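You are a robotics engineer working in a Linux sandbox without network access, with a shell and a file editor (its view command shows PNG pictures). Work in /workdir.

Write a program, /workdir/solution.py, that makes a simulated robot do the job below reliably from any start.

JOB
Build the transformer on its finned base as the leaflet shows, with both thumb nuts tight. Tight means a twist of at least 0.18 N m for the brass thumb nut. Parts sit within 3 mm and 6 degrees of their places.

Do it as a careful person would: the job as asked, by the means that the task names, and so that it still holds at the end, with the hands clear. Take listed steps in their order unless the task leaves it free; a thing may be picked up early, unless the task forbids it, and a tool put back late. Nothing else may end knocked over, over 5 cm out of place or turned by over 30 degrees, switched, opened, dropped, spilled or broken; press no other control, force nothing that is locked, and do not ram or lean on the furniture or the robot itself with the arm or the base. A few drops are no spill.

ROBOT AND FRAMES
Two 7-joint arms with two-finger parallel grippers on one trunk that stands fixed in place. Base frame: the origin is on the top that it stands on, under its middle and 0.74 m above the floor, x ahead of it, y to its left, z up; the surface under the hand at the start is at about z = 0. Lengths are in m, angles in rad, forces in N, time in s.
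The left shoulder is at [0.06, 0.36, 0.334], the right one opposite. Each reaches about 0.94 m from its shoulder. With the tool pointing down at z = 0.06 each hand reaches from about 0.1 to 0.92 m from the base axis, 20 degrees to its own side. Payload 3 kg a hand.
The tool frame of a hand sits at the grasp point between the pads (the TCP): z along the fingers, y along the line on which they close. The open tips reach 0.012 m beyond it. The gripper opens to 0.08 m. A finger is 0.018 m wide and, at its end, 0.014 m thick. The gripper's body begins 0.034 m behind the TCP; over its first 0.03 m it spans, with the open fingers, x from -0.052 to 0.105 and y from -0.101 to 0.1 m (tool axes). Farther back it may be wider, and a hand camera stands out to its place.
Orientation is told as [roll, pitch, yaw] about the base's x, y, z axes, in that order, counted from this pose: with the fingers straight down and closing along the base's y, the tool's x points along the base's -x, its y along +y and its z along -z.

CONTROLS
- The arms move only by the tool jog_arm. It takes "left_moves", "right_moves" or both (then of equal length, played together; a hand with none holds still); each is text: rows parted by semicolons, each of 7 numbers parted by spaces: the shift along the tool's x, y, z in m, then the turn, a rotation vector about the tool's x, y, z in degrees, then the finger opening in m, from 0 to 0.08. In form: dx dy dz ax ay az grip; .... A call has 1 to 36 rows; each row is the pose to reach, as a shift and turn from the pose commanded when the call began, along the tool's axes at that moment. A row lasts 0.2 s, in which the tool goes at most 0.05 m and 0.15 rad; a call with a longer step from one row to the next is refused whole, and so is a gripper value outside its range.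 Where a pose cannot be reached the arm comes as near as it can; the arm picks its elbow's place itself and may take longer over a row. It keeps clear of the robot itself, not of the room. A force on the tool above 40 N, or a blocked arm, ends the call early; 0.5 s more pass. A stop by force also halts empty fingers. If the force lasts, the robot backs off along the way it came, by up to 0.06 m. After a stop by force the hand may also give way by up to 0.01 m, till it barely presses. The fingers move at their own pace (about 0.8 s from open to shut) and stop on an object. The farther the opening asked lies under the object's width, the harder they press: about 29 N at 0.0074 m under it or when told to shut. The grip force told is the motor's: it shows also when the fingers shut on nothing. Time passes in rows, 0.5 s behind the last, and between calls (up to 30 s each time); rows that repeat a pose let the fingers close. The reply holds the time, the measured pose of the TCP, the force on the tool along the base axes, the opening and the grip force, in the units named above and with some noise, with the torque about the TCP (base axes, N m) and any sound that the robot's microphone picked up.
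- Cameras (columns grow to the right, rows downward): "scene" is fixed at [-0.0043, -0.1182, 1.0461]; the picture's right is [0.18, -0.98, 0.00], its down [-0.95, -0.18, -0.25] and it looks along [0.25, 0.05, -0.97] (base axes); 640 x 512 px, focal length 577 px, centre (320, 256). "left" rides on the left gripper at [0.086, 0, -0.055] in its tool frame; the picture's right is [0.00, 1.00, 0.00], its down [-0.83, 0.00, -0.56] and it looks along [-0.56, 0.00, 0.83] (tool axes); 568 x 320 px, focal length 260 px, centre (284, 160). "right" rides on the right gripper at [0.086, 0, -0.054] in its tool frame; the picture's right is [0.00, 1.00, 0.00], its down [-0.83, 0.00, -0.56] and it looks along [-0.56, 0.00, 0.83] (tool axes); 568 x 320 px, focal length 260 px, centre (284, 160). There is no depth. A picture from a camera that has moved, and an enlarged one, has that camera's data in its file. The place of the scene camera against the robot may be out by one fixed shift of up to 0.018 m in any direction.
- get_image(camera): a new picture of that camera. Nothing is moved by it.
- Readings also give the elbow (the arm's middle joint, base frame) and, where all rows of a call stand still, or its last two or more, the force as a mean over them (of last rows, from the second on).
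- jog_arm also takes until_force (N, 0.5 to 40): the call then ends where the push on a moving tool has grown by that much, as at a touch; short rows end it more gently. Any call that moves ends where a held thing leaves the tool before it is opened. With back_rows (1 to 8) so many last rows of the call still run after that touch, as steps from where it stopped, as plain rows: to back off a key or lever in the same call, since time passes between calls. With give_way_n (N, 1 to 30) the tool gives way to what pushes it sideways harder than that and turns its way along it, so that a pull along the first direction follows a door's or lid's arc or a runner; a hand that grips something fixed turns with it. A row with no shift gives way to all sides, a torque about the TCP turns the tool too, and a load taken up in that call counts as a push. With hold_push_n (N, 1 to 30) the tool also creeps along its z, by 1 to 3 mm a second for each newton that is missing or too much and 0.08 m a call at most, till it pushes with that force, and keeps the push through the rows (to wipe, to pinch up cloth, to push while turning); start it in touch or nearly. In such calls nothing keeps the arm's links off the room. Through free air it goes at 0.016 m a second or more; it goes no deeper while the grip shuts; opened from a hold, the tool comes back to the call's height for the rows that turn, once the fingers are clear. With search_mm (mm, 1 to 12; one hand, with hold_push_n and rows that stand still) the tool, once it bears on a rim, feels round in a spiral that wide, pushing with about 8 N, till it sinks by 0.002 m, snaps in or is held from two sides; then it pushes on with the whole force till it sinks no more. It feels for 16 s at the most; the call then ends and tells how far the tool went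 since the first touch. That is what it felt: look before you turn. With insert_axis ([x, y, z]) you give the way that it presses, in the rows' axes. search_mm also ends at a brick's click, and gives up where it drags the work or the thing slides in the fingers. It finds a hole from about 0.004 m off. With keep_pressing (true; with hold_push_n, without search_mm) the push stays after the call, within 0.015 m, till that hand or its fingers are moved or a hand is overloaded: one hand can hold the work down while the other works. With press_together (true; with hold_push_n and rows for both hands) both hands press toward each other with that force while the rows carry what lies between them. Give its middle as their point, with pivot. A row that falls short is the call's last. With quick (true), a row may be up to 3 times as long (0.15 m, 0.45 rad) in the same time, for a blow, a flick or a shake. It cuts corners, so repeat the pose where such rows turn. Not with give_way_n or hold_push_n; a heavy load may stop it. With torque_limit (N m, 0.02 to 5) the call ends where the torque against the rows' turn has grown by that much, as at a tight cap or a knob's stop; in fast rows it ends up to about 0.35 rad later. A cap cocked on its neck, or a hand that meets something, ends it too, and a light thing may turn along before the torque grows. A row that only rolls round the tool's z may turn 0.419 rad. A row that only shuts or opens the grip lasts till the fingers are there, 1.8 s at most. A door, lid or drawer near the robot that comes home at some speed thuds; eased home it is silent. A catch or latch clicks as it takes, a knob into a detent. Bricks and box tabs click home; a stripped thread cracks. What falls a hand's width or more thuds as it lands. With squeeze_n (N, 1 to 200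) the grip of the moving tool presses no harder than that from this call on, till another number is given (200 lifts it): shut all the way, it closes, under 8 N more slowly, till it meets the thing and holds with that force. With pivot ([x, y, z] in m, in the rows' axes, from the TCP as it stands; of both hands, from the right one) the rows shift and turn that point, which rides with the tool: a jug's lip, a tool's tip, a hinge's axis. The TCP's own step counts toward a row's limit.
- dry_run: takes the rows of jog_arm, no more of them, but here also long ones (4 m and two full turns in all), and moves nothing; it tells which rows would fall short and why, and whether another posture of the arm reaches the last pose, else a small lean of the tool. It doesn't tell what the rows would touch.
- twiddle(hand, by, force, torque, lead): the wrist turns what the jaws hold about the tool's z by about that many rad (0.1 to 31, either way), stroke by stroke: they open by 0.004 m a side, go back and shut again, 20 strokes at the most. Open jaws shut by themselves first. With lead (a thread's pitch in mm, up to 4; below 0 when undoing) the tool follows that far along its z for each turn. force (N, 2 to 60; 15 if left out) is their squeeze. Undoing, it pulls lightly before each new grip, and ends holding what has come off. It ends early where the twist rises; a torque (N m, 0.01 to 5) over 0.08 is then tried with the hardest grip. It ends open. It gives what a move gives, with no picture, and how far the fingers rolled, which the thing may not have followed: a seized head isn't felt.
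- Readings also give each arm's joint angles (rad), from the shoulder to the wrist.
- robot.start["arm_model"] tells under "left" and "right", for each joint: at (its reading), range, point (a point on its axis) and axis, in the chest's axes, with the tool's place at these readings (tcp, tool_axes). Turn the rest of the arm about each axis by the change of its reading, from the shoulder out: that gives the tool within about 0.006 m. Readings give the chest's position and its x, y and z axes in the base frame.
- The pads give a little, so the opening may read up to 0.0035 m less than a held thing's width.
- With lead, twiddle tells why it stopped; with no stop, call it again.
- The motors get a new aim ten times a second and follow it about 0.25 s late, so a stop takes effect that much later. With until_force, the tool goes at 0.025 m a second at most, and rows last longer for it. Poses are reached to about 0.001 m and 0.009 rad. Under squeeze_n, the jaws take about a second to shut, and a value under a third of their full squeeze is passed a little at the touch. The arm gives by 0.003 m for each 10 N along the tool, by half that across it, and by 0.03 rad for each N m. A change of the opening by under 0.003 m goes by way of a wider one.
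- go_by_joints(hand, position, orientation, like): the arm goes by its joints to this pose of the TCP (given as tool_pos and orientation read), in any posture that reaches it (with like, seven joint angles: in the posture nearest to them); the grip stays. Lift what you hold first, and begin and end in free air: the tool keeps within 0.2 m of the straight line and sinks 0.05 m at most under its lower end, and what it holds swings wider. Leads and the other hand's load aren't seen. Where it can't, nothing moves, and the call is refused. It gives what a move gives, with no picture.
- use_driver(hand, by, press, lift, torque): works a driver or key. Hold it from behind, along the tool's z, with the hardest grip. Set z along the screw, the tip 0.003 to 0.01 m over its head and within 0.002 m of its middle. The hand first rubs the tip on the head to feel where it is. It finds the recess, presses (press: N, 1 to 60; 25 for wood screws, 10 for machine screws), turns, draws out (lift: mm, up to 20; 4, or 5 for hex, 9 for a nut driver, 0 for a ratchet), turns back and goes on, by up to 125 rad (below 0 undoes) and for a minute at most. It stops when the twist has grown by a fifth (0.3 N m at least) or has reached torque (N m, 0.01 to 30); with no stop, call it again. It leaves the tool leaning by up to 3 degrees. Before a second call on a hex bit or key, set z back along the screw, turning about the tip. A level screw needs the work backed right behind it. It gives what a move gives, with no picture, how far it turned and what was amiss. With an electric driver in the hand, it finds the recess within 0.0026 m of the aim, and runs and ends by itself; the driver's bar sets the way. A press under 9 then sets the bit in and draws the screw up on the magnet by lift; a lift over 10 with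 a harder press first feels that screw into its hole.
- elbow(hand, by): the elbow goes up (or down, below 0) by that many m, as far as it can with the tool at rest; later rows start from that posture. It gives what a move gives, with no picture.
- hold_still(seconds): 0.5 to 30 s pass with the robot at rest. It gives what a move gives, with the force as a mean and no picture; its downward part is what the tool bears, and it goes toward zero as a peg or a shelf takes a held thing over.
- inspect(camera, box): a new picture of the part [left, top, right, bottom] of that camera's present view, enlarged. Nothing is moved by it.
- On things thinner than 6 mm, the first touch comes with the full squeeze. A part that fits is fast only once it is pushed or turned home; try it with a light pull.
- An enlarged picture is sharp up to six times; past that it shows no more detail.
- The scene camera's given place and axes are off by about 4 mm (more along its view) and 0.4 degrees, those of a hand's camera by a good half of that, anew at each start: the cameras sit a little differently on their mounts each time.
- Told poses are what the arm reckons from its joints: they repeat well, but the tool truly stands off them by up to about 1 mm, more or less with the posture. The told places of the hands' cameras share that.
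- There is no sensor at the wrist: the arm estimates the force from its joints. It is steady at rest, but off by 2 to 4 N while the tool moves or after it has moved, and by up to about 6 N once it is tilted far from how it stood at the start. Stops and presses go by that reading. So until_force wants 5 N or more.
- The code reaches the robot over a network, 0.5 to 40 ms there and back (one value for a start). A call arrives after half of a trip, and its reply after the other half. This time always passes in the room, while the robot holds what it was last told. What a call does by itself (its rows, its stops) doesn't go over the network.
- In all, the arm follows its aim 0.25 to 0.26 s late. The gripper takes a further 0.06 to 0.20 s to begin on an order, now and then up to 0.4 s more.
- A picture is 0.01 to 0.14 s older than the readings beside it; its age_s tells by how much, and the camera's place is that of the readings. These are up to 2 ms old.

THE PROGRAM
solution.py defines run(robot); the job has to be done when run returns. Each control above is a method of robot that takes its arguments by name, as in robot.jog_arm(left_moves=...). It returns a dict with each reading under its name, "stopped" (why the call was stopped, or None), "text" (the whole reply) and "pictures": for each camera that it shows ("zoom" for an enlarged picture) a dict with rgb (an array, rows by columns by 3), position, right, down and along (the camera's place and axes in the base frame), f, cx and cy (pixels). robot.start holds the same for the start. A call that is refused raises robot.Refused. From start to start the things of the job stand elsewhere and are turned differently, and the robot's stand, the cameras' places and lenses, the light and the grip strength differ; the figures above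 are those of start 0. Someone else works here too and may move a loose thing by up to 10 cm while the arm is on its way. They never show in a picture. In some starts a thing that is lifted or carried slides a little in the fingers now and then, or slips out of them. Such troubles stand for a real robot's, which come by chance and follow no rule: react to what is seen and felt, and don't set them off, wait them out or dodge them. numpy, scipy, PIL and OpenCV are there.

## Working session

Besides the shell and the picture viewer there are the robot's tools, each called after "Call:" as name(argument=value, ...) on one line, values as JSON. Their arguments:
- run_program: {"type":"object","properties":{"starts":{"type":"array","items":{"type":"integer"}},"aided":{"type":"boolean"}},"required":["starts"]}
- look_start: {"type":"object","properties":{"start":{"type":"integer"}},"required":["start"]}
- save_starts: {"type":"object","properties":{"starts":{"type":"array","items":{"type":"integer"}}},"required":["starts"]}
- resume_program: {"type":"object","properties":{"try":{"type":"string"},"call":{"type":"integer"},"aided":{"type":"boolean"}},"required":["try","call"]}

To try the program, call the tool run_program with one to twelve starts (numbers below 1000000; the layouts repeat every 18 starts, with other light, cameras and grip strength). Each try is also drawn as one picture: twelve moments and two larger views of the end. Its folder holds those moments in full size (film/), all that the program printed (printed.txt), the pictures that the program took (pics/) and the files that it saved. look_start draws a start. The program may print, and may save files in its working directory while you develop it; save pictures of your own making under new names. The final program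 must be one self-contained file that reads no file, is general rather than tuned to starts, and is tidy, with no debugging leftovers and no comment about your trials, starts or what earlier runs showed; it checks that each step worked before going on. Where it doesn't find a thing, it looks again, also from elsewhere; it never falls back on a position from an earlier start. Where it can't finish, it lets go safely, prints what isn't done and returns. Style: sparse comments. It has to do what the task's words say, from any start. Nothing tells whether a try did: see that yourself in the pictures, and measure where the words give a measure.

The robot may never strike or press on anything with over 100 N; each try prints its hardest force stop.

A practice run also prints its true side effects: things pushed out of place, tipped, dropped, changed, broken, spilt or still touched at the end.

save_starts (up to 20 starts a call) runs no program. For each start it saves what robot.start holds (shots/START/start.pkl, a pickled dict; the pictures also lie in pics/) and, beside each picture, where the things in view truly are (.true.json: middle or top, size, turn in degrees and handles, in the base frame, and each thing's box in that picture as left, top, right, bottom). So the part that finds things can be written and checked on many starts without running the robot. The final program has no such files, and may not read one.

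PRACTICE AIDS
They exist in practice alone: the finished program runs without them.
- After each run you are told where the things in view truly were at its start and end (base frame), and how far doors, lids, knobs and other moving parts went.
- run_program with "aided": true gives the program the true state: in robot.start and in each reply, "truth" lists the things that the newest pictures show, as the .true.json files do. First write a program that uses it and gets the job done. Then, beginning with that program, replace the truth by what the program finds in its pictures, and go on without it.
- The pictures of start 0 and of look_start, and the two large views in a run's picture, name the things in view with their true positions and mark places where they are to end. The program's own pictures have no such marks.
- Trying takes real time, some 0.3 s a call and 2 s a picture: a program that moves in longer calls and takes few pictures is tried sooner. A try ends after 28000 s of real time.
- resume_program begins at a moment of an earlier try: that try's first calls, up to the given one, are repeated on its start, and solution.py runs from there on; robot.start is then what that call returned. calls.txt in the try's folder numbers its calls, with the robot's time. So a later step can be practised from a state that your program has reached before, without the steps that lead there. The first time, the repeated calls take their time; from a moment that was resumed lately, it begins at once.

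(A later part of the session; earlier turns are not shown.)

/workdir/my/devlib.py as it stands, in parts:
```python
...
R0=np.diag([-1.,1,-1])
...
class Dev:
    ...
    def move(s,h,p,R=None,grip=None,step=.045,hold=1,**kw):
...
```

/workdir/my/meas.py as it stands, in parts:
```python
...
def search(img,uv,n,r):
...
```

```bash
cd /workdir; cat runs/008_start5/printed.txt | cut -c1-420
```

```text
left move [0.5544 0.1466 0.38  ] err mm [-0.8 -0.2  0.4] deg [0. 0. 0.] F [0.8, -1.1, -1.6] w 0.08 
right move [ 0.4493 -0.2592  0.38  ] err mm [-0.2 -0.3  0. ] deg [0. 0. 0.] F [0.4, 0.1, 0.8] w 0.08 
right move [ 0.4  -0.5   0.42] err mm [-0.1  0.4 -0.2] deg [0. 0. 0.] F [-0.2, -2.1, 0.2] w 0.08 
right move [ 0.15 -0.72  0.45] err mm [-0.3 -0.4  0.6] deg [-0.04  0.11 -0.23] F [1.2, -1.5, 0.4] w 0.08 
left move [0.38 0.15 0.38] err mm [ 0.7  0.3 -0.6] deg [-0.1   0.18  0.06] F [0.0, -1.5, -0.3] w 0.08 
[0.44, -0.548, 0.119, 2.48, 0.072, 1.208, 0.017] [-0.19, -0.944, -0.754, 2.293, -0.59, 1.625, 0.471]
left coreL -1.68 left hand would fall short: row 2, 3 (row 2: the arm would meet the robot's body; short by 0.155 m and 0.0 rad; no clear posture reaches the last pose from here)
left coreL 1.47 left hand would fall short: row 2, 3 (row 2: the arm would meet the robot's body; short by 0.15 m and 0.0 rad; no clear posture reaches the last pose from here)
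left Y3 1.34 left hand would fall short: row 2, 3 (row 2: joint 2, 4 at its end (1 is at the shoulder); short by 0.144 m and 0.0 rad; no clear posture reaches the last pose from here)
left Y3 -1.8 left hand would fall short: row 2, 3 (row 2: joint 2, 4 at its end (1 is at the shoulder); short by 0.144 m and 0.0 rad; no clear posture reaches the last pose from here)
left nut3 0.0 left hand would fall short: row 2, 3 (row 2: the arm would meet the other arm; short by 0.145 m and 0.0 rad; no clear posture reaches the last pose from here)
left nut3 -3.14 left hand would fall short: row 2, 3 (row 2: the arm would meet the other arm; short by 0.164 m and 0.0 rad; no clear posture reaches the last pose from here; it does with the tool turned by [-0.192, 0.192, 0.0] rad about the base axes)
left B7 -2.15 every row is in reach
left B7 0.99 left hand would fall short: row 2, 3 (row 2: the arm would meet the robot's body; short by 0.053 m and 0.0 rad; another posture of the arm reaches the last pose)
left core10 -1.36 left hand would fall short: row 2, 3 (row 2: the arm would meet the robot's body; short by 0.019 m and 0.0 rad; no clear posture reaches the last pose from here)
left core10 1.78 left hand would fall short: row 2, 3 (row 2: the arm would meet the robot's body; short by 0.184 m and 0.0 rad; no clear posture reaches the last pose from here)
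left bar13 -2.71 left hand would fall short: row 2, 3 (row 2: the arm would meet the other arm; short by 0.044 m and 0.0 rad; no clear posture reaches the last pose from here; it does with the tool turned by [-0.244, 0.087, 0.0] rad about the base axes)
left bar13 0.44 left hand would fall short: row 2, 3 (row 2: the arm would meet the other arm; short by 0.044 m and 0.0 rad; no clear posture reaches the last pose from here; it does with the tool turned by [-0.489, 0.175, 0.0] rad about the base axes)
left nut10 0.0 left hand would fall short: row 2, 3 (row 2: the arm would meet the other arm; short by 0.008 m and 0.0 rad; no clear posture reaches the last pose from here; it does with the tool turned by [-0.367, 0.367, 0.0] rad about the base axes)
left nut10 -3.14 left hand would fall short: row 2, 3 (row 2: the arm would meet the other arm; short by 0.008 m and 0.0 rad; no clear posture reaches the last pose from here; it does with the tool turned by [-0.192, 0.192, 0.0] rad about the base axes)
right move [ 0.4  -0.5   0.42] err mm [-0.4  0.9  0.4] deg [ 0.   -0.29  0.23] F [-1.2, -1.7, 1.5] w 0.08 
right move [ 0.3996 -0.4991  0.38  ] err mm [-0.3 -0.5  0. ] deg [-0.    0.29 -0.17] F [-1.3, -2.5, 0.2] w 0.08 
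left move [0.3811 0.1501 0.38  ] err mm [-0.2  0.1  0.6] deg [0. 0. 0.] F [-0.2, -0.5, -1.2] w 0.08 
left move [0.4  0.5  0.42] err mm [-0.5 -0.1  1.1] deg [ 0.23 -0.29  0.  ] F [0.0, 0.2, -0.5] w 0.08 
left move [0.15 0.72 0.45] err mm [0.9 0.  0.8] deg [-0.11  0.04 -0.06] F [0.0, 0.0, -1.0] w 0.08 
right move [ 0.38 -0.15  0.38] err mm [-0.5  0.5  0.7] deg [-0.16  0.05 -0.06] F [0.0, -0.8, 1.9] w 0.08 
[0.883, -0.565, -0.258, 2.477, -0.147, 1.222, 0.215] [-0.524, -0.749, -0.581, 2.318, -0.386, 1.492, 0.258]
right barR 2.72 right hand would fall short: row 2, 3 (row 2: joint 2, 4 at its end (1 is at the shoulder); short by 0.111 m and 0.0 rad; another posture of the arm reaches the last pose)
right barR -0.42 right hand would fall short: row 2, 3 (row 2: the arm would meet the robot's body; short by 0.131 m and 0.0 rad; another posture of the arm reaches the last pose)
right coreL -1.68 right hand would fall short: row 1, 2, 3 (row 1: the arm would meet the robot's body; short by 0.065 m and 0.279 rad; no clear posture reaches the last pose from here)
right coreL 1.47 right hand would fall short: row 2, 3 (row 2: the arm would meet the other arm; short by 0.111 m and 0.0 rad; no clear posture reaches the last pose from here)
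right Y3 1.34 right hand would fall short: row 2, 3 (row 2: the arm would meet the other arm; short by 0.165 m and 0.0 rad; no clear posture reaches the last pose from here)
right Y3 -1.8 right hand would fall short: row 1, 2, 3 (row 1: the arm would meet the robot's body; short by 0.042 m and 0.262 rad; no clear posture reaches the last pose from here)
right nut3 0.0 right hand would fall short: row 2, 3 (row 2: joint 2, 4 at its end (1 is at the shoulder); short by 0.174 m and 0.0 rad; no clear posture reaches the last pose from here; it does with the tool turned by [-0.262, 0.0, 0.0] rad about the base axes)
right nut3 3.14 right hand would fall short: row 2, 3 (row 2: joint 4 at its end (1 is at the shoulder); short by 0.179 m and 0.0 rad; no clear posture reaches the last pose from here; it does with the tool turned by [-0.192, -0.192, 0.0] rad about the base axes)
right B7 -2.15 right hand would fall short: row 1, 2, 3 (row 1: the arm would meet the robot's body; short by 0.035 m and 0.367 rad; another posture of the arm reaches the last pose)
right B7 0.99 right hand would fall short: row 2, 3 (row 2: the arm would meet the robot's body; short by 0.094 m and 0.0 rad; no clear posture reaches the last pose from here; it does with the tool turned by [-0.14, -0.227, 0.0] rad about the base axes)
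right core10 -1.36 right hand would fall short: row 2, 3 (row 2: the arm would meet the robot's body; short by 0.069 m and 0.0 rad; no clear posture reaches the last pose from here)
right core10 1.78 right hand would fall short: row 2, 3 (row 2: the arm would meet the robot's body; short by 0.021 m and 0.0 rad; no clear posture reaches the last pose from here)
right bar13 3.58 right hand would fall short: row 2, 3 (row 2: joint 2, 4 at its end (1 is at the shoulder); short by 0.134 m and 0.0 rad; no clear posture reaches the last pose from here; it does with the tool turned by [-0.244, 0.087, 0.0] rad about the base axes)
right bar13 0.44 right hand would fall short: row 2, 3 (row 2: joint 2, 4 at its end (1 is at the shoulder); short by 0.134 m and 0.0 rad; no clear posture reaches the last pose from here)
right nut10 0.0 right hand would fall short: row 2, 3 (row 2: joint 2, 4 at its end (1 is at the shoulder); short by 0.124 m and 0.0 rad; no clear posture reaches the last pose from here)
right nut10 3.14 right hand would fall short: row 2, 3 (row 2: joint 2, 4 at its end (1 is at the shoulder); short by 0.124 m and 0.0 rad; no clear posture reaches the last pose from here; it does with the tool turned by [-0.192, 0.192, 0.0] rad about the base axes)
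left move [0.4  0.5  0.42] err mm [0.7 0.  0.2] deg [ 0.17  0.11 -0.  ] F [-0.2, -0.3, -0.1] w 0.08 
```

```bash
cd /workdir; cat > my/m6.py <<'E'
import pickle,numpy as np,json
from scipy.spatial.transform import Rotation as Rot
def cam(s): return pickle.load(open(f'shots/{s}/start.pkl','rb'))['pictures']['scene']
def ray(p,u,v): 
    d=np.array(p['along'])+(u-p['cx'])/p['f']*np.array(p['right'])+(v-p['cy'])/p['f']*np.array(p['down']); return np.array(p['position']),d/np.linalg.norm(d)
def tri(obs):
    A=0;b=0
    for p,u,v in obs:
        c,d=ray(p,u,v); M=np.eye(3)-np.outer(d,d); A=A+M;b=b+M@c
    return np.round(np.linalg.solve(A,b),3)
L=pickle.load(open('runs/006_start8/log.pkl','rb'))
a,b=L[9]['pic'],L[10]['pic']
print('plate front',tri([(a,236,132),(b,294,124),(cam(0),246,334),(cam(8),405,391)]))
print('plate corner',tri([(b,319,128),(cam(8),385,391),(cam(0),229,334)]),tri([(b,270,124),(cam(8),424,391),(cam(0),263,336)]))
print('pole foot',tri([(a,289,196),(b,281,187),(cam(0),237,382),(cam(8),403,448)]))
print('rear knob',tri([(a,330,238),(cam(0),226,430),(cam(7),385,402)]))
print('side17 plate front top', [ (c+d*((-0.025-c[1])/d[1])).round(3) for c,d in [ray(cam(17),57,284),ray(cam(17),57,297),ray(cam(17),48,345),ray(cam(17),48,362)]])
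for s,pts in ((7,[(152,252),(346,186),(321,50)]),(6,[(232,237),(413,193),(410,61),(192,109)]),(12,[(231,235),(362,349),(416,120),(290,86),(462,308)]),(9,[(124,403),(267,265),(176,101),(0,386)])):
    t=[x for x in json.load(open(f'shots/{s}/pics/000_scene.true.json'))['things'] if x['name']=='leaflet'][0]
    R=Rot.from_euler('z',t['yaw'],degrees=True).as_matrix(); o=[]
    for u,v in pts:
        c,d=ray(cam(s),u,v); c=(c-np.r_[t['centre'][:2],0])@R; d=d@R
        z=0.265 if v<125 else 0.; o.append((c+d*(z-c[2])/d[2]).round(3))
    print(s,t['centre'],t['size'],o)
# back wall foot
for s,pts in ((1,[(110,185),(440,125)]),(6,[(530,78)]),(12,[(640,430),(440,290)]),(8,[(600,12)]),(13,[(600,140)]),(0,[(500,110)]),(15,[(600,200)]),(16,[(300,22)]),(7,[(450,8)])):
    print(s,[(c+d*(-c[2])/d[2]).round(3) for c,d in [ray(cam(s),*p) for p in pts]])
E
python3 my/m6.py
```

```text
plate front [0.081 0.005 0.106]
plate corner [0.087 0.02  0.154] [ 0.085 -0.001  0.129]
pole foot [0.006 0.006 0.117]
rear knob [-0.07   0.008  0.117]
side17 plate front top [array([ 0.083, -0.025,  0.096]), array([ 0.08 , -0.025,  0.077]), array([ 0.056, -0.025,  0.007]), array([ 0.051, -0.025, -0.019])]
7 [0.46, 0.043, 0.133] [0.42, 0.193, 0.265] [array([-0.223, -0.08 ,  0.   ]), array([ 0.201, -0.079,  0.   ]), array([0.197, 0.063, 0.265])]
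6 [0.508, 0.027, 0.133] [0.42, 0.193, 0.265] [array([-0.21 , -0.099,  0.   ]), array([ 0.213, -0.107,  0.   ]), array([0.212, 0.038, 0.265]), array([-0.208,  0.044,  0.265])]
12 [0.568, 0.071, 0.133] [0.42, 0.193, 0.265] [array([-0.216, -0.108,  0.   ]), array([ 0.21 , -0.112,  0.   ]), array([0.093, 0.057, 0.265]), array([-0.197,  0.015,  0.265]), array([0.206, 0.077, 0.   ])]
9 [0.584, 0.025, 0.133] [0.42, 0.193, 0.265] [array([-0.212, -0.078,  0.   ]), array([ 0.218, -0.08 ,  0.   ]), array([0.227, 0.074, 0.265]), array([-0.226,  0.081,  0.   ])]
1 [array([0.716, 0.607, 0.   ]), array([ 0.732, -0.709,  0.   ])]
6 [array([ 0.639, -0.583,  0.   ])]
12 [array([ 0.659, -0.433,  0.   ]), array([ 0.661, -0.072,  0.   ])]
8 [array([ 0.729, -0.369,  0.   ])]
13 [array([ 0.639, -0.435,  0.   ])]
0 [array([ 0.623, -0.369,  0.   ])]
15 [array([ 0.611, -0.454,  0.   ])]
16 [array([ 0.809, -0.26 ,  0.   ])]
7 [array([ 0.655, -0.587,  0.   ])]
```

```bash
mkdir -p /workdir/src; cd /workdir; cat > src/a_kin.py <<'E'
"""Builds the transformer: lower core, yellow coil, blue coil, upper core, clamp bar, two thumb nuts."""
import cv2
import numpy as np
from scipy.spatial.transform import Rotation

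PI = np.pi
UP = np.array([0.0, 0.0, 1.0])
TOOL_DOWN = np.diag([-1.0, 1.0, -1.0])
CAMERA_AT = np.array([0.0858, 0.0, -0.055])
CAMERA_AXES = np.array([[0, 1, 0], [-0.8271, 0, -0.5621], [-0.5621, 0, 0.8271]]).T


class Trouble(Exception):
    """A step that did not work out."""


# ---------------------------------------------------------------- geometry

def unit(v):
    return v / np.maximum(np.linalg.norm(v, axis=-1, keepdims=True), 1e-12)


def dot(a, b):
    return np.sum(a * b, axis=-1)


def wrap(a, period=2 * PI):
    return (a + period / 2) % period - period / 2


def turn(vector):
    return Rotation.from_rotvec(vector).as_matrix()


def pose(R=np.eye(3), p=(0, 0, 0)):
    T = np.eye(4)
    T[:3, :3], T[:3, 3] = R, p
    return T


def shift(x=0.0, y=0.0, z=0.0):
    return pose(p=(x, y, z))


def spin(x=0.0, y=0.0, z=0.0):
    return pose(turn([x, y, z]))


def flat(x, y, yaw, z=0.0):
    return pose(turn([0, 0, yaw]), (x, y, z))


def inv(T):
    return pose(T[:3, :3].T, -T[:3, :3].T @ T[:3, 3])


def apply(T, points):
    return np.asarray(points) @ T[:3, :3].T + T[:3, 3]


def rotvec(T):
    return Rotation.from_matrix(T[:3, :3]).as_rotvec()


def yaw_of(T):
    return np.arctan2(T[1, 0], T[0, 0])


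def tool_pose(point, yaw, pitch=0.0, roll=0.0):
    """Tool at a point. A positive pitch raises the camera's side; roll leans it along the closing line."""
    return pose(turn([0, 0, yaw]) @ TOOL_DOWN, point) @ spin(y=pitch) @ spin(x=roll)


def box(T, lo, hi):
    lo, hi = np.array(lo, float), np.array(hi, float)
    return T @ shift(*(lo + hi) / 2), (hi - lo) / 2


def box_distance(points, boxes):
    best = np.full(points.shape[:-1], 1.0)
    for T, half in boxes:
        d = np.abs((points - T[:3, 3]) @ T[:3, :3]) - half
        outside = np.maximum(d, 0)
        best = np.minimum(best, np.sqrt(dot(outside, outside)) + np.minimum(d.max(-1), 0))
    return best


# ---------------------------------------------------------------- arm model

UPPER_ARM, FOREARM, ELBOW_OFFSET, WRIST_OFFSET, HAND_LENGTH = 0.316, 0.384, 0.0825, 0.088, 0.207
LINKS = [(0, 0, 0), (0, 0, -1), (0, UPPER_ARM, 1), (ELBOW_OFFSET, 0, 1), (-ELBOW_OFFSET, FOREARM, -1),
         (0, 0, 1), (WRIST_OFFSET, 0, 1)]
# link (-1 is the foot), centre and radius
ARM_BALLS = np.array([
    (-1, 0, 0, -.32, .078), (-1, 0, 0, -.28, .068), (-1, 0, 0, -.23, .062), (-1, -.08, .04, -.31, .06),
    (-1, -.08, -.04, -.31, .06), (-1, -.07, 0, -.26, .06),
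    (0, 0, 0, -.17, .058), (0, 0, -.005, -.12, .058), (0, 0, -.045, -.07, .056), (0, 0, -.075, 0, .058),
    (0, 0, -.025, 0, .06),
    (1, 0, 0, .025, .06), (1, 0, 0, .075, .058), (1, 0, -.07, .045, .056), (1, 0, -.12, 0, .057), (1, 0, -.17, 0, .057),
    (2, 0, 0, -.1, .058), (2, .035, .02, -.05, .055), (2, .08, .06, 0, .054), (2, .08, .02, 0, .054),
    (3, 0, 0, .02, .054), (3, 0, 0, .06, .054), (3, -.05, .04, .025, .055), (3, -.08, .095, 0, .056),
    (4, 0, 0, -.23, .055), (4, 0, .045, -.18, .045), (4, 0, .075, -.13, .032), (4, 0, .087, -.08, .032),
    (4, 0, .082, 0, .05), (4, 0, .03, 0, .05),
    (5, 0, 0, .0, .05), (5, .045, 0, 0, .045), (5, .088, .038, 0, .046), (5, .088, -.015, 0, .046),
    (6, 0, 0, .07, .046)])
ARM_LINK = ARM_BALLS[:, 0].astype(int)
HAND_BALLS = np.array(
    [(0, y, -.054, .022) for y in np.linspace(-.081, .081, 9)]
    + [(0, y, -.085, .026) for y in np.linspace(-.076, .076, 7)]
    + [(-.04, y, z, .014) for y in (-.007, .007) for z in (-.055, -.072)]
    + [(.045, 0, -.082, .012), (.065, 0, -.073, .012), (.092, 0, -.06, .023)])


def hand_balls(opening):
    """The gripper as balls (x, y, z, radius) in the tool's frame; the last twelve are the fingers."""
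    half = opening / 2
    fingers = [(x, s * (half + y), z, r) for s in (-1, 1) for x in (-.003, .003)
               for y, z, r in ((.007, -.008, .008), (.007, .005, .007), (.017, -.024, .009))]
    return np.vstack([HAND_BALLS, fingers])


class Kinematics:
    def __init__(self, start, side):
        model = start['arm_model'][side]
        self.mirror = 1.0 if side == 'right' else -1.0
        self.shoulder = np.array(start['chest position']) + model['point'][1]
        self.low, self.high = np.array(model['range']).T
        self.sign = np.array([self.mirror, 1, self.mirror, -1, self.mirror, -1, self.mirror])
        self.zero = np.array([0, 0, 0, 0, 0, PI, 0])

    def frames(self, q):
        """Axes and origins of the foot, the seven links and the tool, for rows of joint readings."""
        angles = np.atleast_2d(q) * self.sign + self.zero
        n = len(angles)
        x, y, z = (np.tile(e, (n, 1)) for e in np.eye(3))
        p = np.tile(self.shoulder, (n, 1))
        axes, origins = [np.stack([x, y, z], -1)], [p]
        for (a, d, twist), angle in zip(LINKS, angles.T):
            p = p + a * x
            if twist:
                y, z = twist * z, -twist * y
            c, s = np.cos(angle)[:, None], np.sin(angle)[:, None]
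            x, y = c * x + s * y, c * y - s * x
            p = p + d * z
            axes.append(np.stack([x, y, z], -1))
            origins.append(p)
        axes.append(np.stack([-x, -y, z], -1))
        origins.append(p + HAND_LENGTH * z)
        return np.stack(axes, 1), np.stack(origins, 1)

    def tool(self, q):
        R, p = self.frames(q)
        return pose(R[0, -1], p[0, -1])

    def balls(self, q, carried):
        """Centres and radii of the arm's balls, followed by the given ones that ride with the tool."""
        R, p = self.frames(q)
        link = np.r_[ARM_LINK + 1, np.full(len(carried), 8)]
        local = np.vstack([ARM_BALLS[:, 1:], carried])
        return np.einsum('nbij,bj->nbi', R[:, link], local[:, :3]) + p[:, link], local[:, 3]

    def postures(self, T, count=72):
        """Joint readings that give the pose, sampled over the last joint's range."""
        last = np.linspace(self.low[6] + .03, self.high[6] - .03, count) * self.mirror
        x6 = -np.cos(last)[:, None] * T[:3, 0] + np.sin(last)[:, None] * T[:3, 1]
        z6 = np.cross(T[:3, 2], x6)
        reach = T[:3, 3] - HAND_LENGTH * T[:3, 2] - WRIST_OFFSET * x6 - self.shoulder
        distance, w = np.linalg.norm(reach, axis=1), unit(reach)
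        e = ELBOW_OFFSET
        a, b = UPPER_ARM * FOREARM - e * e, -e * (UPPER_ARM + FOREARM)
        found = []
        with np.errstate(invalid='ignore', divide='ignore'):
            bend = (distance ** 2 - UPPER_ARM ** 2 - FOREARM ** 2 - 2 * e * e) / (2 * np.hypot(a, b))
            q4 = np.arctan2(b, a) - np.arccos(bend)
            c, s = np.cos(q4)[:, None], np.sin(q4)[:, None]
            wx = (e - e * c - FOREARM * s) / distance[:, None]
            wz = (UPPER_ARM - e * s + FOREARM * c) / distance[:, None]
            along = dot(w, z6)[:, None]
            e1 = unit(z6 - along * w)
            k = (c * wz - s * wx) / (s * wz + c * wx) * along / np.sqrt(1 - along ** 2)
            for swing in (1, -1):
                n = k * e1 + swing * np.sqrt(1 - k * k) * np.cross(w, e1)
                x3, z3 = wx * w + wz * n, wz * w - wx * n
                x4, z5 = c * x3 + s * z3, c * z3 - s * x3
                x5 = np.cross(z5, z6)
                q5 = np.arctan2(-dot(x5, np.cross(x4, z5)), dot(x5, x4))
                q6 = np.arctan2(dot(x6, z5), dot(x6, x5))
                for lean in (1, -1):
                    q1, q2 = np.arctan2(lean * z3[:, 1], lean * z3[:, 0]), lean * np.arccos(z3[:, 2])
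                    x2 = np.c_[np.cos(q1) * np.cos(q2), np.sin(q1) * np.cos(q2), -np.sin(q2)]
                    q3 = np.arctan2(x3[:, 1] * np.cos(q1) - x3[:, 0] * np.sin(q1), dot(x3, x2))
                    found.append(np.c_[q1, q2, q3, q4, q5, (q6 + 1) % (2 * PI) - 1, last])
            q = (np.vstack(found) - self.zero) * self.sign
            return q[self.slack(q) > .025]

    def slack(self, q):
        return np.minimum(q - self.low, self.high - q).min(-1)


POST = [box(np.eye(4), (-.11, -.028, .07), (.085, .028, .105)), box(np.eye(4), (-.045, -.045, 0), (.045, .045, .07)),
        box(np.eye(4), (-.022, -.022, 0), (.022, .022, 1.0))]


def ball_gap(a, ra, b, rb):
    d2 = dot(a, a)[..., :, None] + dot(b, b)[..., None, :] - 2 * a @ np.swapaxes(b, -1, -2)
    return (np.sqrt(np.maximum(d2, 0)) - ra[:, None] - rb).min((-1, -2))


def body_gap(centres, radii, other):
    """Least distance of an arm (rows of balls) from itself, the post and the other arm."""
    link = np.r_[ARM_LINK, np.full(len(radii) - len(ARM_LINK), 7)]
    far, near = link >= 4, link <= 0
    far[np.argmax(link == 4)] = False
    gap = ball_gap(centres[:, far], radii[far], centres[:, near], radii[near])
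    gap = np.minimum(gap, ball_gap(centres[:, link >= 6], radii[link >= 6], centres[:, link == 1], radii[link == 1]))
    forearm = (link == 4) & (ARM_BALLS[:, 3] < -.05).tolist().__add__([False] * (len(radii) - len(ARM_LINK)))
    gap = np.minimum(gap, ball_gap(centres[:, link == 7], radii[link == 7], centres[:, forearm], radii[forearm]))
    moving = link >= 2
    gap = np.minimum(gap, (box_distance(centres[:, moving], POST) - radii[moving]).min(1))
    return np.minimum(gap, ball_gap(centres[:, moving], radii[moving], *other))
E
cat > my/k1.py <<'E'
import sys,pickle,time; sys.path.insert(0,'src')
from a_kin import *
st=pickle.load(open('shots/0/start.pkl','rb'))
K={s:Kinematics(st,s) for s in('left','right')}
for s,k in K.items():
    q=np.array(st[s+'_joint angles']); T=k.tool(q); print(T.round(3)[:3].ravel(), st[s+'_tool_pos'])
    Q=k.postures(T,200); print(len(Q),Q[np.abs(Q-q).max(1).argmin()].round(3),q, max(np.abs(k.tool(x)-T).max() for x in Q))
parts=[('barR',.217,-.516,156),('coreL',.2,.409,-96),('Y3',.131,.256,77),('nut3',.003,-.167,0),('B7',.006,.099,-123),('core10',.081,.011,-78),('bar13',.133,-.238,-155),('nut10',.174,-.276,0)]
park={'left':[-0.94,-0.749,-0.581,2.318,-0.386,1.492,0.258],'right':[-0.19,-0.944,-0.754,2.293,-0.59,1.625,0.471]}
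park['left'][0]=-0.524
t=time.time()
for h,o,s in (('left','right',1),('right','left',-1)):
    c,r=K[o].balls(park[o],hand_balls(.08)); other=(c[0],r)
    for n,x,y,a in parts:
        if np.hypot(x-.06,y-s*.36)>.83: continue
        for k in(0,1):
            yaw=(np.radians(a)+k*np.pi+s*.9+np.pi)%(2*np.pi)-np.pi-s*.9
            Q=K[h].postures(tool_pose([x,y,.015],yaw))
            if not len(Q): print(h,n,round(yaw,2),'none'); continue
            g=body_gap(*K[h].balls(Q,hand_balls(.06)),other); print(h,n,round(yaw,2),len(Q),round(g.max(),3),Q[g.argmax()].round(2))
print(time.time()-t)
E
python3 my/k1.py
```

```text
[-1.    -0.    -0.001  0.522 -0.     1.     0.001  0.026  0.001  0.001
 -1.     0.253] [0.5215, 0.0258, 0.2537]
102 [ 0.451  0.156  0.181  2.087 -0.036  0.902  0.652] [ 0.543  0.154  0.086  2.087 -0.017  0.902  0.639] 1.3877787807814457e-15
[-1.    -0.002  0.001  0.427 -0.002  1.    -0.002 -0.411 -0.001 -0.002
 -1.     0.252] [0.4268, -0.4113, 0.2523]
124 [-0.213 -0.436  0.077  2.74   0.042  0.836 -0.173] [-0.201 -0.436  0.065  2.74   0.035  0.836 -0.168] 1.4988010832439613e-15
left coreL -1.68 21 -0.006 [-0.91  0.3   0.22  2.95 -2.59  0.12  0.21]
left coreL 1.47 26 -0.006 [-0.96  0.3   0.24  2.96 -2.56  0.13 -2.98]
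left Y3 1.34 13 -0.003 [ 1.35  0.29 -0.13  2.97  2.83  0.13 -0.27]
left Y3 -1.8 10 -0.003 [ 1.37  0.29 -0.14  2.97  2.81  0.13 -3.38]
left nut3 0.0 24 0.006 [ 1.28  0.6   0.34  2.22 -0.52  0.39  2.05]
left nut3 -3.14 33 0.006 [-2.23 -0.74 -2.46  2.17 -0.94  0.55 -0.83]
left B7 -2.15 112 0.002 [ 1.81  0.35  0.27  2.78  1.78 -0.09 -1.86]
left B7 0.99 108 -0.028 [ 1.6   0.34 -0.14  2.8  -1.72 -0.05 -2.1 ]
left core10 -1.36 65 -0.041 [-2.46 -0.44 -2.59  2.69 -1.27  0.24  1.09]
left core10 1.78 67 -0.041 [-2.56 -0.47 -2.5   2.68 -1.32  0.29 -2.02]
left bar13 -2.71 29 0.002 [ 1.13  0.72  0.3   1.96 -0.41  0.52 -0.98]
left bar13 0.44 18 -0.005 [ 1.36  0.69  0.09  1.97 -0.12  0.48  1.97]
left nut10 0.0 28 -0.002 [ 1.38  0.78  0.02  1.79 -0.02  0.57  1.41]
left nut10 -3.14 30 0.021 [ 1.24  0.79  0.15  1.79 -0.2   0.58 -1.62]
right barR 2.72 55 0.098 [-1.06  0.33 -0.03  2.8  -2.27 -0.01 -1.54]
right barR -0.42 55 0.05 [-0.39  0.33 -0.05  2.83  2.16  0.02 -2.18]
right coreL -1.68 15 -0.041 [-2.2  -1.53 -2.04  0.83 -1.21  1.26 -2.9 ]
right coreL 1.47 13 -0.044 [ 0.99  1.44  0.9   0.84 -0.99  1.19  0.21]
right Y3 1.34 29 -0.021 [ 2.43  1.27 -1.1   1.8   1.35  1.06 -0.59]
right Y3 -1.8 28 -0.021 [ 1.21  0.75  0.24  1.89 -0.32  0.54 -2.82]
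right nut3 0.0 45 0.006 [ 1.73  0.35 -0.04  2.76 -2.73 -0.03 -1.86]
right nut3 3.14 41 0.006 [ 1.54  0.33  0.02  2.82 -2.43  0.01  0.85]
right B7 -2.15 37 -0.017 [-0.38 -0.8   2.24  2.36  1.27  0.63 -3.3 ]
right B7 0.99 36 -0.028 [ 2.5   0.62 -0.66  2.39  1.02  0.43 -0.03]
right core10 -1.36 68 -0.041 [ 0.99  0.69  0.71  2.31  2.1  -0.5   0.77]
right core10 1.78 61 -0.041 [-2.06 -0.65 -2.54  2.28  2.25 -0.46 -2.5 ]
right bar13 3.58 21 0.026 [ 0.14  0.31  0.41  3.   -2.46  0.19 -0.59]
right bar13 0.44 19 -0.005 [ 1.38  0.3  -0.11  2.93  2.78  0.09 -1.94]
right nut10 0.0 20 -0.002 [ 1.37  0.3  -0.31  2.98  2.53  0.16 -1.46]
right nut10 3.14 21 0.025 [ 0.3   0.3   0.11  2.93 -2.79  0.09  0.05]
0.0915689468383789
```

```bash
cd /workdir; cat src/a_kin.py my/devlib.py > solution.py; cat >> solution.py <<'E'
def run(robot):
    d=Dev(robot); st=robot.start
    K={s:Kinematics(st,s) for s in('left','right')}
    rng=np.random.default_rng(0); out=[]
    for a in K: d.move(a,d.pose(a)[0]*[1,1,0]+[0,0,.4])
    def go(h,q):
        T=K[h].tool(q); e=Rot.from_matrix(T[:3,:3]@R0).as_euler('xyz')
        try: d.r=robot.go_by_joints(hand=h,position=T[:3,3].tolist(),orientation=e.tolist(),like=list(map(float,q)))
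        except robot.Refused as ex: print('REF',str(ex)[:200]); return False
        print('go dq',np.abs(np.array(d.r[h+'_joint angles'])-q).max().round(2),d.r['time'],d.r['stopped']); return True
    def best(h,T,other,near=None):
        Q=K[h].postures(T)
        if not len(Q): return None
        c,r=K[h].balls(Q,hand_balls(.04))
        g=np.minimum(body_gap(c,r,other),(c[:,6:,2]-r[6:]).min(1)+.03)
        s=np.minimum(g,.08)+.03*np.minimum(K[h].slack(Q),.3)-.02*(Q[:,1]<0)*(np.abs(Q[:,2])>1.5)
        if near is not None: s=s-.2*np.abs(Q-near).max(1)
        return Q[s.argmax()] if g[s.argmax()]>.035 else None
    for h,o,s in (('right','left',-1),('left','right',1)):
        go(o,[-.6,-.3,0,2.2,0,1.2,-.6]); go(o,[-1.8,-.3,0,2.2,0,1.2,-.6])
        c,r=K[o].balls(d.r[o+'_joint angles'],hand_balls(.08)); other=(c[0],r)
        d.grip[h]=.04
        n=0
        while n<36:
            kind=['own','post','other'][n%3]
            C=np.array({'own':[.06,s*.36],'post':[0,0],'other':[.06,-s*.36]}[kind])
            az={'own':s*rng.uniform(.5,1.4),'post':rng.uniform(-.3,1.)*s,'other':s*rng.uniform(.7,1.1)}[kind]
            z=rng.uniform(.025,.06) if kind=='own' else rng.uniform(.05,.07)
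            u=np.array([np.cos(az),np.sin(az),0]); P=np.r_[C,z]+u*.215
            yaw=rng.uniform(-PI,PI); pitch=rng.uniform(0,.6)*(np.cos(yaw-az)<0)
            T=tool_pose(P,yaw,pitch)
            if kind!='own' and P[0]>.2: P[0]=.2; T=tool_pose(P,yaw,pitch)
            q=best(h,T,other)
            if q is None: continue
            qh=best(h,shift(z=.15)@T,other,q)
            if qh is None: continue
            n+=1
            if not go(h,qh): continue
            d.move(h,T[:3,3],T[:3,:3],step=.03)
            d.move(h,T[:3,3]-u*.18,T[:3,:3],step=.006,hold=0)
            txt=[l for l in d.r['text'].split('\n') if 'short' in l or 'meet' in l]; print(kind,txt,d.r['stopped'])
            out.append(dict(h=h,q=d.r[h+'_joint angles'],qo=d.r[o+'_joint angles'],txt=txt,kind=kind,stopped=d.r['stopped']))
            d.move(h,T[:3,3],T[:3,:3],step=.03); d.move(h,T[:3,3]+[0,0,.2],T[:3,:3],step=.03)
            go(h,[0,-.3,0,2.2,0,1.2,-.3]) 
        go(h,[0,-.3,0,2.2,0,1.2,-.3]); go(o,[0,-.3,0,2.2,0,1.2,-.3])
    pickle.dump(out,open('bound.pkl','wb')); print('.'*2100)
E
```

```text
(no output)
```

Call:
run_program(starts=[12])

```text
start 12: the program crashed; ended at 57 s after 25 calls; force stops 0; side effects: none; picture: runs/009_start12/film.png
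truly, at the start (base frame, m): transformer base middle [0.358, 0.022, 0.055], turned 97.0 degrees; ferrite core middle [0.252, -0.048, 0.016], turned -97.0 degrees; wound coil middle [0.299, 0.179, 0.009], turned -58.0 degrees; wound coil middle [0.244, 0.315, 0.014], turned -139.0 degrees; ferrite core middle [0.315, -0.182, 0.016], turned -116.0 degrees; clamp bar middle [0.303, -0.262, 0.005], turned -3.0 degrees; brass thumb nut middle [0.509, -0.195, 0.008], turned -13.0 degrees; brass thumb nut middle [0.356, -0.105, 0.008], turned -29.0 degrees; leaflet middle [0.568, 0.071, 0.133], turned -87.0 degrees
truly, at the end (base frame, m): ferrite core middle [0.252, -0.048, 0.016], turned -97.0 degrees; clamp bar middle [0.303, -0.262, 0.005], turned -3.0 degrees; brass thumb nut middle [0.509, -0.195, 0.008], turned -13.0 degrees
e+02] deg [ 0.1  -0.02 -0.27] F [-2.3, -0.4, 0.3] w 0.04 
right move [ 0.1813 -0.5375  0.245 ] err mm [ -0.    0.9 -37.5] deg [ 0.11 -0.13  0.07] F [-3.3, 0.0, -1.8] w 0.04 
go dq 0.03 20.3 None
go dq 0.05 23.9 None
right move [ 0.2    -0.0437  0.0645] err mm [-0.6 -0.5 -0.6] deg [ 0.    0.21 -0.37] F [-3.0, -0.4, -0.1] w 0.04 
right move [ 0.0238 -0.0071  0.0645] err mm [ 65.5 -14.   -0. ] deg [ 0.1   0.27 -0.45] F [-2.1, 2.0, -0.9] w 0.04 
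post ["right hand out of reach, approached as far as the arm can: row 20 (row 20: the arm would meet the robot's body; short by 0.008 m and 0.0 rad)"] None
right move [ 0.2    -0.0437  0.0645] err mm [0.8 0.2 0.5] deg [-0.04 -0.15  0.27] F [-1.2, -0.3, 1.3] w 0.04 
right move [ 0.2    -0.0437  0.2645] err mm [-0.4  0.7 -0.3] deg [-0.1  -0.06  0.27] F [-0.5, 2.3, -3.1] w 0.04 
go dq 0.01 37.8 None
go dq 0.04 40.8 None
right move [0.1642 0.1719 0.0653] err mm [-0.2 -0.2 -0.9] deg [-0.05 -0.08 -0.09] F [-1.7, 1.2, 0.2] w 0.04 
right move [0.077  0.3294 0.0653] err mm [  61.2 -111.1   -0.7] deg [-0.14 -0.02 -0.1 ] F [-3.7, 1.8, -0.7] w 0.04 
other ["right hand out of reach, approached as far as the arm can: row 10 (row 10: the arm would meet the robot's body; short by 0.004 m and 0.0 rad)"] None
right move [0.1642 0.1719 0.0653] err mm [0.  1.  0.7] deg [0.29 0.26 0.26] F [-1.9, 3.1, -0.7] w 0.04 
right move [0.1642 0.1719 0.2653] err mm [-0.7  0.2 -0.3] deg [ 0.11 -0.04 -0.2 ] F [-2.6, 0.9, 0.3] w 0.04 
go dq 0.0 51.7 None
go dq 0.03 56.2 None
right move [ 0.2292 -0.4926  0.0418] err mm [  0.3  -0.2 127.5] deg [0.01 0.24 0.03] F [-2.7, 2.5, -0.4] w 0.04 
Traceback (most recent call last):
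  File "solution.py", line 298, in run
    d.move(h,T[:3,3]-u*.18,T[:3,:3],step=.006,hold=0)
    ~~~~~~^^^^^^^^^^^^^^^^^^^^^^^^^^^^^^^^^^^^^^^^^^^
  File "solution.py", line 238, in move
    s.r=s.robot.jog_arm(**{h+'_moves':'; '.join(' '.join('%.5f'%v for v in r) for r in rows)},**kw)
        ~~~~~~~~~~~~~~~^^^^^^^^^^^^^^^^^^^^^^^^^^^^^^^^^^^^^^^^^^^^^^^^^^^^^^^^^^^^^^^^^^^^^^^^^^^^
Refused: the rows must be a list of 1 to 36 entries
```

```bash
cd /workdir; grep -c . runs/009_start12/printed.txt; grep REF runs/009_start12/printed.txt | sort | uniq -c; grep 'go dq' runs/009_start12/printed.txt | awk '{printf "%s ", $3}'; echo; grep -E '^(own|post|other)' runs/009_start12/printed.txt | cut -c1-200 | head -8
```

```text
44
0.01 0.01 0.01 0.03 0.05 0.01 0.04 0.0 0.03 
own ["right hand out of reach, approached as far as the arm can: row 1 (row 1: the arm would meet the robot's body; short by 0.005 m and 0.0 rad)"] None
post ["right hand out of reach, approached as far as the arm can: row 20 (row 20: the arm would meet the robot's body; short by 0.008 m and 0.0 rad)"] None
other ["right hand out of reach, approached as far as the arm can: row 10 (row 10: the arm would meet the robot's body; short by 0.004 m and 0.0 rad)"] None
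```

```bash
cd /workdir; python3 - <<'E'
s=open('solution.py').read()
a=s.index("            d.move(h,T[:3,3],T[:3,:3],step=.03)\n            d.move(h,T[:3,3]-u"); b=s.index("            go(h,[0,-.3,0,2.2,0,1.2,-.3]) \n")
s=s[:a]+'''            P0=d.pose(h)[0]
            for tgt,step in ((T[:3,3],.01),(T[:3,3]-u*.18,.006)):
                d.move(h,tgt,T[:3,:3],step=step,hold=0)
                txt=[l for l in d.r['text'].split('\\n') if 'short' in l or 'meet' in l]; print(kind,txt,d.r['stopped'])
                out.append(dict(h=h,q=d.r[h+'_joint angles'],qo=d.r[o+'_joint angles'],txt=txt,kind=kind,stopped=d.r['stopped'],plan=q,leg=step))
                if txt: break
            if step<.01: d.move(h,T[:3,3],T[:3,:3],step=.03)
            d.move(h,P0,T[:3,:3],step=.03)
'''+s[b:]
s=s.replace("u*.215","u*(.25 if kind=='own' else .215)")
open('solution.py','w').write(s)
E
```

```text
(no output)
```

Call:
run_program(starts=[12], aided=true)

```text
start 12: the program ran to its end; ended at 1177 s after 401 calls; force stops 0; side effects: none; picture: runs/010_start12/film.png
truly, at the start (base frame, m): transformer base middle [0.358, 0.022, 0.055], turned 97.0 degrees; ferrite core middle [0.252, -0.048, 0.016], turned -97.0 degrees; wound coil middle [0.299, 0.179, 0.009], turned -58.0 degrees; wound coil middle [0.244, 0.315, 0.014], turned -139.0 degrees; ferrite core middle [0.315, -0.182, 0.016], turned -116.0 degrees; clamp bar middle [0.303, -0.262, 0.005], turned -3.0 degrees; brass thumb nut middle [0.509, -0.195, 0.008], turned -13.0 degrees; brass thumb nut middle [0.356, -0.105, 0.008], turned -29.0 degrees; leaflet middle [0.568, 0.071, 0.133], turned -87.0 degrees
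truly, at the end (base frame, m): transformer base middle [0.358, 0.022, 0.055], turned 97.0 degrees; ferrite core middle [0.252, -0.048, 0.016], turned -97.0 degrees; wound coil middle [0.299, 0.179, 0.009], turned -58.0 degrees; wound coil middle [0.244, 0.315, 0.014], turned -139.0 degrees; ferrite core middle [0.315, -0.182, 0.016], turned -116.0 degrees; clamp bar middle [0.303, -0.262, 0.005], turned -3.0 degrees; brass thumb nut middle [0.509, -0.195, 0.008], turned -13.0 degrees; brass thumb nut middle [0.356, -0.105, 0.008], turned -29.0 degrees; leaflet middle [0.58, 0.075, 0.133], turned -87.0 degrees
s far as the arm can: row 8 (row 8: the arm would meet the robot's body; short by 0.007 m and 0.0 rad)"] None
left move [ 0.1806 -0.182   0.0685] err mm [-0.3 -0.2 -0.3] deg [-0.24  0.09 -0.01] F [-0.2, -0.2, 0.7] w 0.04 
left move [ 0.1806 -0.1825  0.2183] err mm [ 0.4 -0.6  0. ] deg [-0.11 -0.01 -0.01] F [-0.8, 0.7, 1.9] w 0.04 
go dq 0.0 1171.7 None
go dq 0.0 1172.4 None
go dq 0.0 1176.8 None
....................................................................................................................................................................................................................................................................................................................................................................................................................................................................................................................................................................................................................................................................................................................................................................................................................................................................................................................................................................................................................................................................................................................................................................................................................................................................................................................................................................................................................................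................................................................................................................................................................................................................................................................................................................................................................................................................................................................................................................................................................................................................................................................................................................................................
```

```bash
cd /workdir; grep REF runs/010_start12/printed.txt | sort | uniq -c; grep 'go dq' runs/010_start12/printed.txt | awk '$3>0.08{printf "%s ", $3}'; echo
cat > my/k2.py <<'E'
import sys,pickle,re; sys.path.insert(0,'src')
from a_kin import *
st=pickle.load(open('shots/12/start.pkl','rb'))
K={s:Kinematics(st,s) for s in('left','right')}
B=pickle.load(open(sys.argv[1],'rb'))
for kind in('own','post','other'):
  for b in B:
    if not b['txt'] or b['kind']!=kind: continue
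    h=b['h'];o='left' if h=='right' else 'right'
    c,r=K[h].balls(b['q'],hand_balls(.04)); c=c[0]; co,ro=K[o].balls(b['qo'],hand_balls(.08)); co=co[0]
    link=np.r_[ARM_LINK,np.full(len(r)-len(ARM_LINK),7)]
    D=np.linalg.norm(c[:,None]-c[None],axis=2)-r[:,None]-r; D[(link[:,None]-link[None])<4]=1
    D[(link[:,None]==7)&(link[None]==3)]=1
    i,j=np.unravel_index(D.argmin(),D.shape)
    P=box_distance(c,POST)-r; P[link<2]=1
    O=np.linalg.norm(c[:,None]-co[None],axis=2)-r[:,None]-ro; k,l=np.unravel_index(O.argmin(),O.shape)
    why=re.search(r'\(row \d+: (.*?);',b['txt'][0]).group(1)[-22:]
    print(kind,b['leg'],'%-22s self %3d (%d/%d,%d/%d) post %3d (%d/%d) other %3d (%d/%d,%d/%d) slack %.2f z %.2f'%(why,D.min()*1e3,link[i],i,link[j],j,P.min()*1e3,link[P.argmin()],P.argmin(),O.min()*1e3,link[k],k,link[l],l,K[h].slack(np.array(b['q'])),K[h].tool(b['q'])[2,3]))
E
python3 my/k2.py runs/010_start12/bound.pkl
```

```text
      5 REF it found no way there; nothing moved
0.09 0.14 0.11 0.11 0.09 
own 0.006 (1 is at the shoulder) self  13 (5/32,0/8) post 304 (2/16) other 520 (-1/3,-1/4) slack 0.00 z 0.03
own 0.01  meet the robot's body self  15 (5/32,0/9) post 261 (2/16) other 509 (1/12,2/16) slack 0.10 z 0.10
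own 0.006  meet the robot's body self  20 (5/32,0/9) post 298 (2/16) other 504 (1/12,2/16) slack 0.11 z 0.06
own 0.006  meet the robot's body self  27 (5/32,0/8) post 285 (2/16) other 502 (1/12,2/16) slack 0.01 z 0.04
own 0.006  meet the robot's body self  23 (5/32,0/9) post 304 (2/16) other 502 (1/12,2/16) slack 0.10 z 0.03
own 0.01  meet the robot's body self  12 (5/32,0/9) post 246 (2/16) other 510 (1/13,2/16) slack 0.07 z 0.11
own 0.006 (1 is at the shoulder) self   5 (5/32,0/8) post 293 (2/16) other 507 (1/12,2/16) slack 0.00 z 0.03
own 0.01 pose from this posture self  82 (5/32,1/12) post 291 (2/16) other 520 (-1/3,-1/4) slack 0.15 z 0.08
own 0.006  meet the robot's body self  31 (5/32,0/8) post 307 (2/16) other 520 (-1/3,-1/4) slack 0.06 z 0.04
own 0.01 (1 is at the shoulder) self  63 (5/32,0/10) post 278 (2/16) other 517 (1/12,2/16) slack -0.01 z 0.08
own 0.006  meet the robot's body self  20 (5/32,0/8) post 271 (2/16) other 495 (2/18,2/16) slack 0.01 z 0.03
own 0.006  meet the robot's body self  28 (7/43,-1/1) post 323 (2/16) other 520 (-1/3,-1/4) slack 0.13 z 0.03
own 0.01 (1 is at the shoulder) self  45 (5/32,1/12) post 277 (2/16) other 520 (-1/4,-1/3) slack -0.01 z 0.12
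own 0.006  meet the robot's body self  30 (7/50,-1/2) post 348 (2/16) other 520 (-1/4,-1/3) slack 0.15 z 0.03
own 0.01  meet the robot's body self   4 (5/32,1/12) post 292 (2/16) other 501 (0/9,2/16) slack 0.09 z 0.16
own 0.006  meet the robot's body self  34 (5/32,0/7) post 300 (2/16) other 520 (-1/4,-1/3) slack 0.00 z 0.03
own 0.01  meet the robot's body self   9 (5/32,0/9) post 211 (2/16) other 466 (2/16,2/16) slack 0.02 z 0.12
own 0.01  meet the robot's body self  10 (5/32,1/12) post 315 (2/16) other 506 (0/9,2/16) slack 0.15 z 0.13
own 0.006  meet the robot's body self  20 (5/32,1/12) post 272 (2/16) other 506 (0/9,2/16) slack 0.12 z 0.06
own 0.006  meet the robot's body self   3 (5/32,0/8) post 291 (2/16) other 520 (-1/4,-1/3) slack -0.00 z 0.05
own 0.01 pose from this posture self   2 (4/27,0/9) post 239 (3/21) other 490 (3/21,2/16) slack 0.06 z 0.10
own 0.006  meet the robot's body self  17 (5/32,1/12) post 281 (2/16) other 501 (0/9,2/16) slack 0.03 z 0.06
own 0.006  meet the robot's body self  22 (5/32,1/12) post 298 (2/16) other 503 (0/9,2/16) slack 0.13 z 0.06
post 0.006  meet the robot's body self 120 (4/28,0/7) post -22 (7/69) other 204 (7/43,-1/4) slack 0.04 z 0.06
post 0.006  meet the robot's body self 140 (5/30,1/12) post -10 (7/39) other 242 (5/32,1/13) slack 0.34 z 0.06
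post 0.006  meet the robot's body self  72 (4/27,0/9) post -25 (7/60) other 216 (7/35,-1/4) slack 0.22 z 0.06
post 0.006  meet the robot's body self 111 (5/30,1/12) post  -9 (7/39) other 203 (7/57,-1/4) slack 0.20 z 0.06
post 0.006  meet the robot's body self 131 (4/27,0/7) post -12 (7/62) other 196 (7/57,-1/4) slack 0.31 z 0.06
post 0.006  meet the robot's body self 129 (5/30,1/12) post  -9 (7/58) other 233 (7/35,-1/2) slack 0.30 z 0.07
post 0.006  meet the robot's body self 165 (4/25,0/10) post -28 (5/32) other 217 (7/44,-1/2) slack 0.29 z 0.06
post 0.006  meet the robot's body self 166 (4/28,0/7) post -22 (7/39) other 187 (7/43,-1/4) slack 0.42 z 0.05
post 0.006  meet the robot's body self  64 (5/32,1/12) post  -3 (7/35) other 293 (7/35,-1/4) slack 0.13 z 0.07
post 0.006  meet the robot's body self  82 (5/30,1/12) post -19 (7/43) other 282 (7/43,-1/4) slack 0.12 z 0.05
post 0.006  meet the robot's body self 158 (5/30,0/8) post -12 (7/58) other 197 (7/35,-1/3) slack 0.20 z 0.07
post 0.006  meet the robot's body self 155 (4/24,0/9) post -37 (5/32) other 221 (5/32,0/9) slack 0.39 z 0.06
post 0.006  meet the robot's body self  40 (4/27,0/9) post -22 (7/63) other 223 (7/35,-1/3) slack 0.13 z 0.07
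post 0.006  meet the robot's body self 137 (5/30,0/9) post -19 (7/39) other 233 (7/50,-1/2) slack 0.33 z 0.05
post 0.006  meet the robot's body self 138 (7/57,0/8) post -13 (7/44) other 221 (5/32,0/8) slack 0.43 z 0.05
post 0.006  meet the robot's body self  97 (5/30,0/9) post -21 (7/63) other 239 (7/35,-1/3) slack 0.11 z 0.07
post 0.006  meet the robot's body self 181 (5/30,0/7) post -19 (7/40) other 171 (7/57,-1/2) slack 0.26 z 0.05
post 0.01  meet the robot's body self  62 (5/30,1/12) post  91 (7/57) other 306 (7/57,0/7) slack 0.07 z 0.15
post 0.01  meet the robot's body self  59 (5/30,1/12) post  99 (7/43) other 309 (7/43,0/7) slack 0.01 z 0.15
post 0.01  meet the robot's body self  51 (5/30,1/12) post 125 (7/65) other 332 (7/50,1/13) slack 0.02 z 0.18
post 0.01  meet the robot's body self  51 (5/30,1/12) post 107 (7/57) other 331 (7/57,1/11) slack 0.02 z 0.21
post 0.006  meet the robot's body self 184 (7/57,0/6) post -18 (7/51) other 186 (5/32,0/8) slack 0.41 z 0.06
other 0.006  meet the robot's body self 290 (4/25,0/10) post  79 (4/28) other  42 (7/35,-1/2) slack 0.84 z 0.07
other 0.006  meet the robot's body self 284 (4/25,0/10) post  71 (7/35) other  40 (7/57,-1/2) slack 0.27 z 0.05
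other 0.006  meet the robot's body self 309 (4/25,0/10) post  69 (4/28) other  38 (5/32,0/10) slack 0.74 z 0.06
other 0.006  meet the robot's body self 309 (4/24,0/10) post  72 (4/27) other  34 (7/57,-1/2) slack 0.21 z 0.05
other 0.006  meet the robot's body self 293 (4/24,0/10) post  61 (4/27) other  46 (7/35,-1/2) slack 0.94 z 0.05
other 0.006  meet the robot's body self 301 (4/24,0/10) post  74 (4/26) other  45 (7/43,-1/2) slack 0.99 z 0.07
other 0.006  meet the robot's body self 299 (4/25,0/10) post  81 (4/28) other  45 (7/35,-1/2) slack 0.53 z 0.06
other 0.006  meet the robot's body self 318 (4/25,0/10) post  78 (4/28) other  26 (5/32,0/10) slack 0.82 z 0.06
other 0.006  meet the robot's body self 321 (4/25,0/10) post 103 (7/57) other  44 (7/43,-1/2) slack 0.69 z 0.07
other 0.006  meet the robot's body self 302 (4/24,0/10) post  50 (2/18) other  44 (7/43,-1/2) slack 1.04 z 0.06
other 0.006  meet the robot's body self 263 (4/26,0/7) post  60 (4/28) other  40 (7/35,-1/2) slack 0.40 z 0.07
other 0.006  meet the robot's body self 298 (4/24,0/10) post  64 (4/27) other  45 (7/43,-1/2) slack 0.45 z 0.06
other 0.006  meet the robot's body self 260 (4/24,0/9) post 100 (7/43) other  39 (7/57,-1/2) slack 0.34 z 0.06
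other 0.006  meet the robot's body self 252 (4/24,0/9) post  84 (7/43) other  41 (7/57,-1/2) slack 0.28 z 0.07
other 0.006  meet the robot's body self 290 (4/24,0/9) post  76 (3/21) other  39 (7/57,-1/2) slack 0.30 z 0.06
other 0.006  meet the robot's body self 271 (4/24,0/9) post 101 (3/21) other  47 (7/43,-1/2) slack 0.93 z 0.07
other 0.006  meet the robot's body self 301 (4/24,0/9) post  76 (3/21) other  22 (5/32,1/12) slack 1.06 z 0.06
other 0.006  meet the robot's body self 293 (4/24,0/9) post 111 (7/57) other  18 (5/32,1/12) slack 0.32 z 0.07
other 0.006  meet the robot's body self 260 (4/24,0/9) post 119 (7/51) other  46 (7/43,-1/2) slack 0.90 z 0.06
other 0.006  meet the robot's body self 302 (4/24,0/9) post  59 (3/21) other  26 (5/32,1/12) slack 1.08 z 0.07
other 0.006  meet the robot's body self 263 (3/20,-1/2) post 105 (7/57) other  42 (7/35,-1/2) slack 0.00 z 0.05
other 0.006  meet the robot's body self 257 (4/24,0/9) post 131 (7/51) other  47 (7/43,-1/2) slack 0.83 z 0.07
other 0.006  meet the robot's body self 273 (4/24,0/9) post 134 (7/43) other  39 (7/57,-1/2) slack 0.53 z 0.05
other 0.006  meet the robot's body self 266 (4/24,0/9) post 146 (7/53) other  37 (7/57,-1/2) slack 0.59 z 0.07
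```

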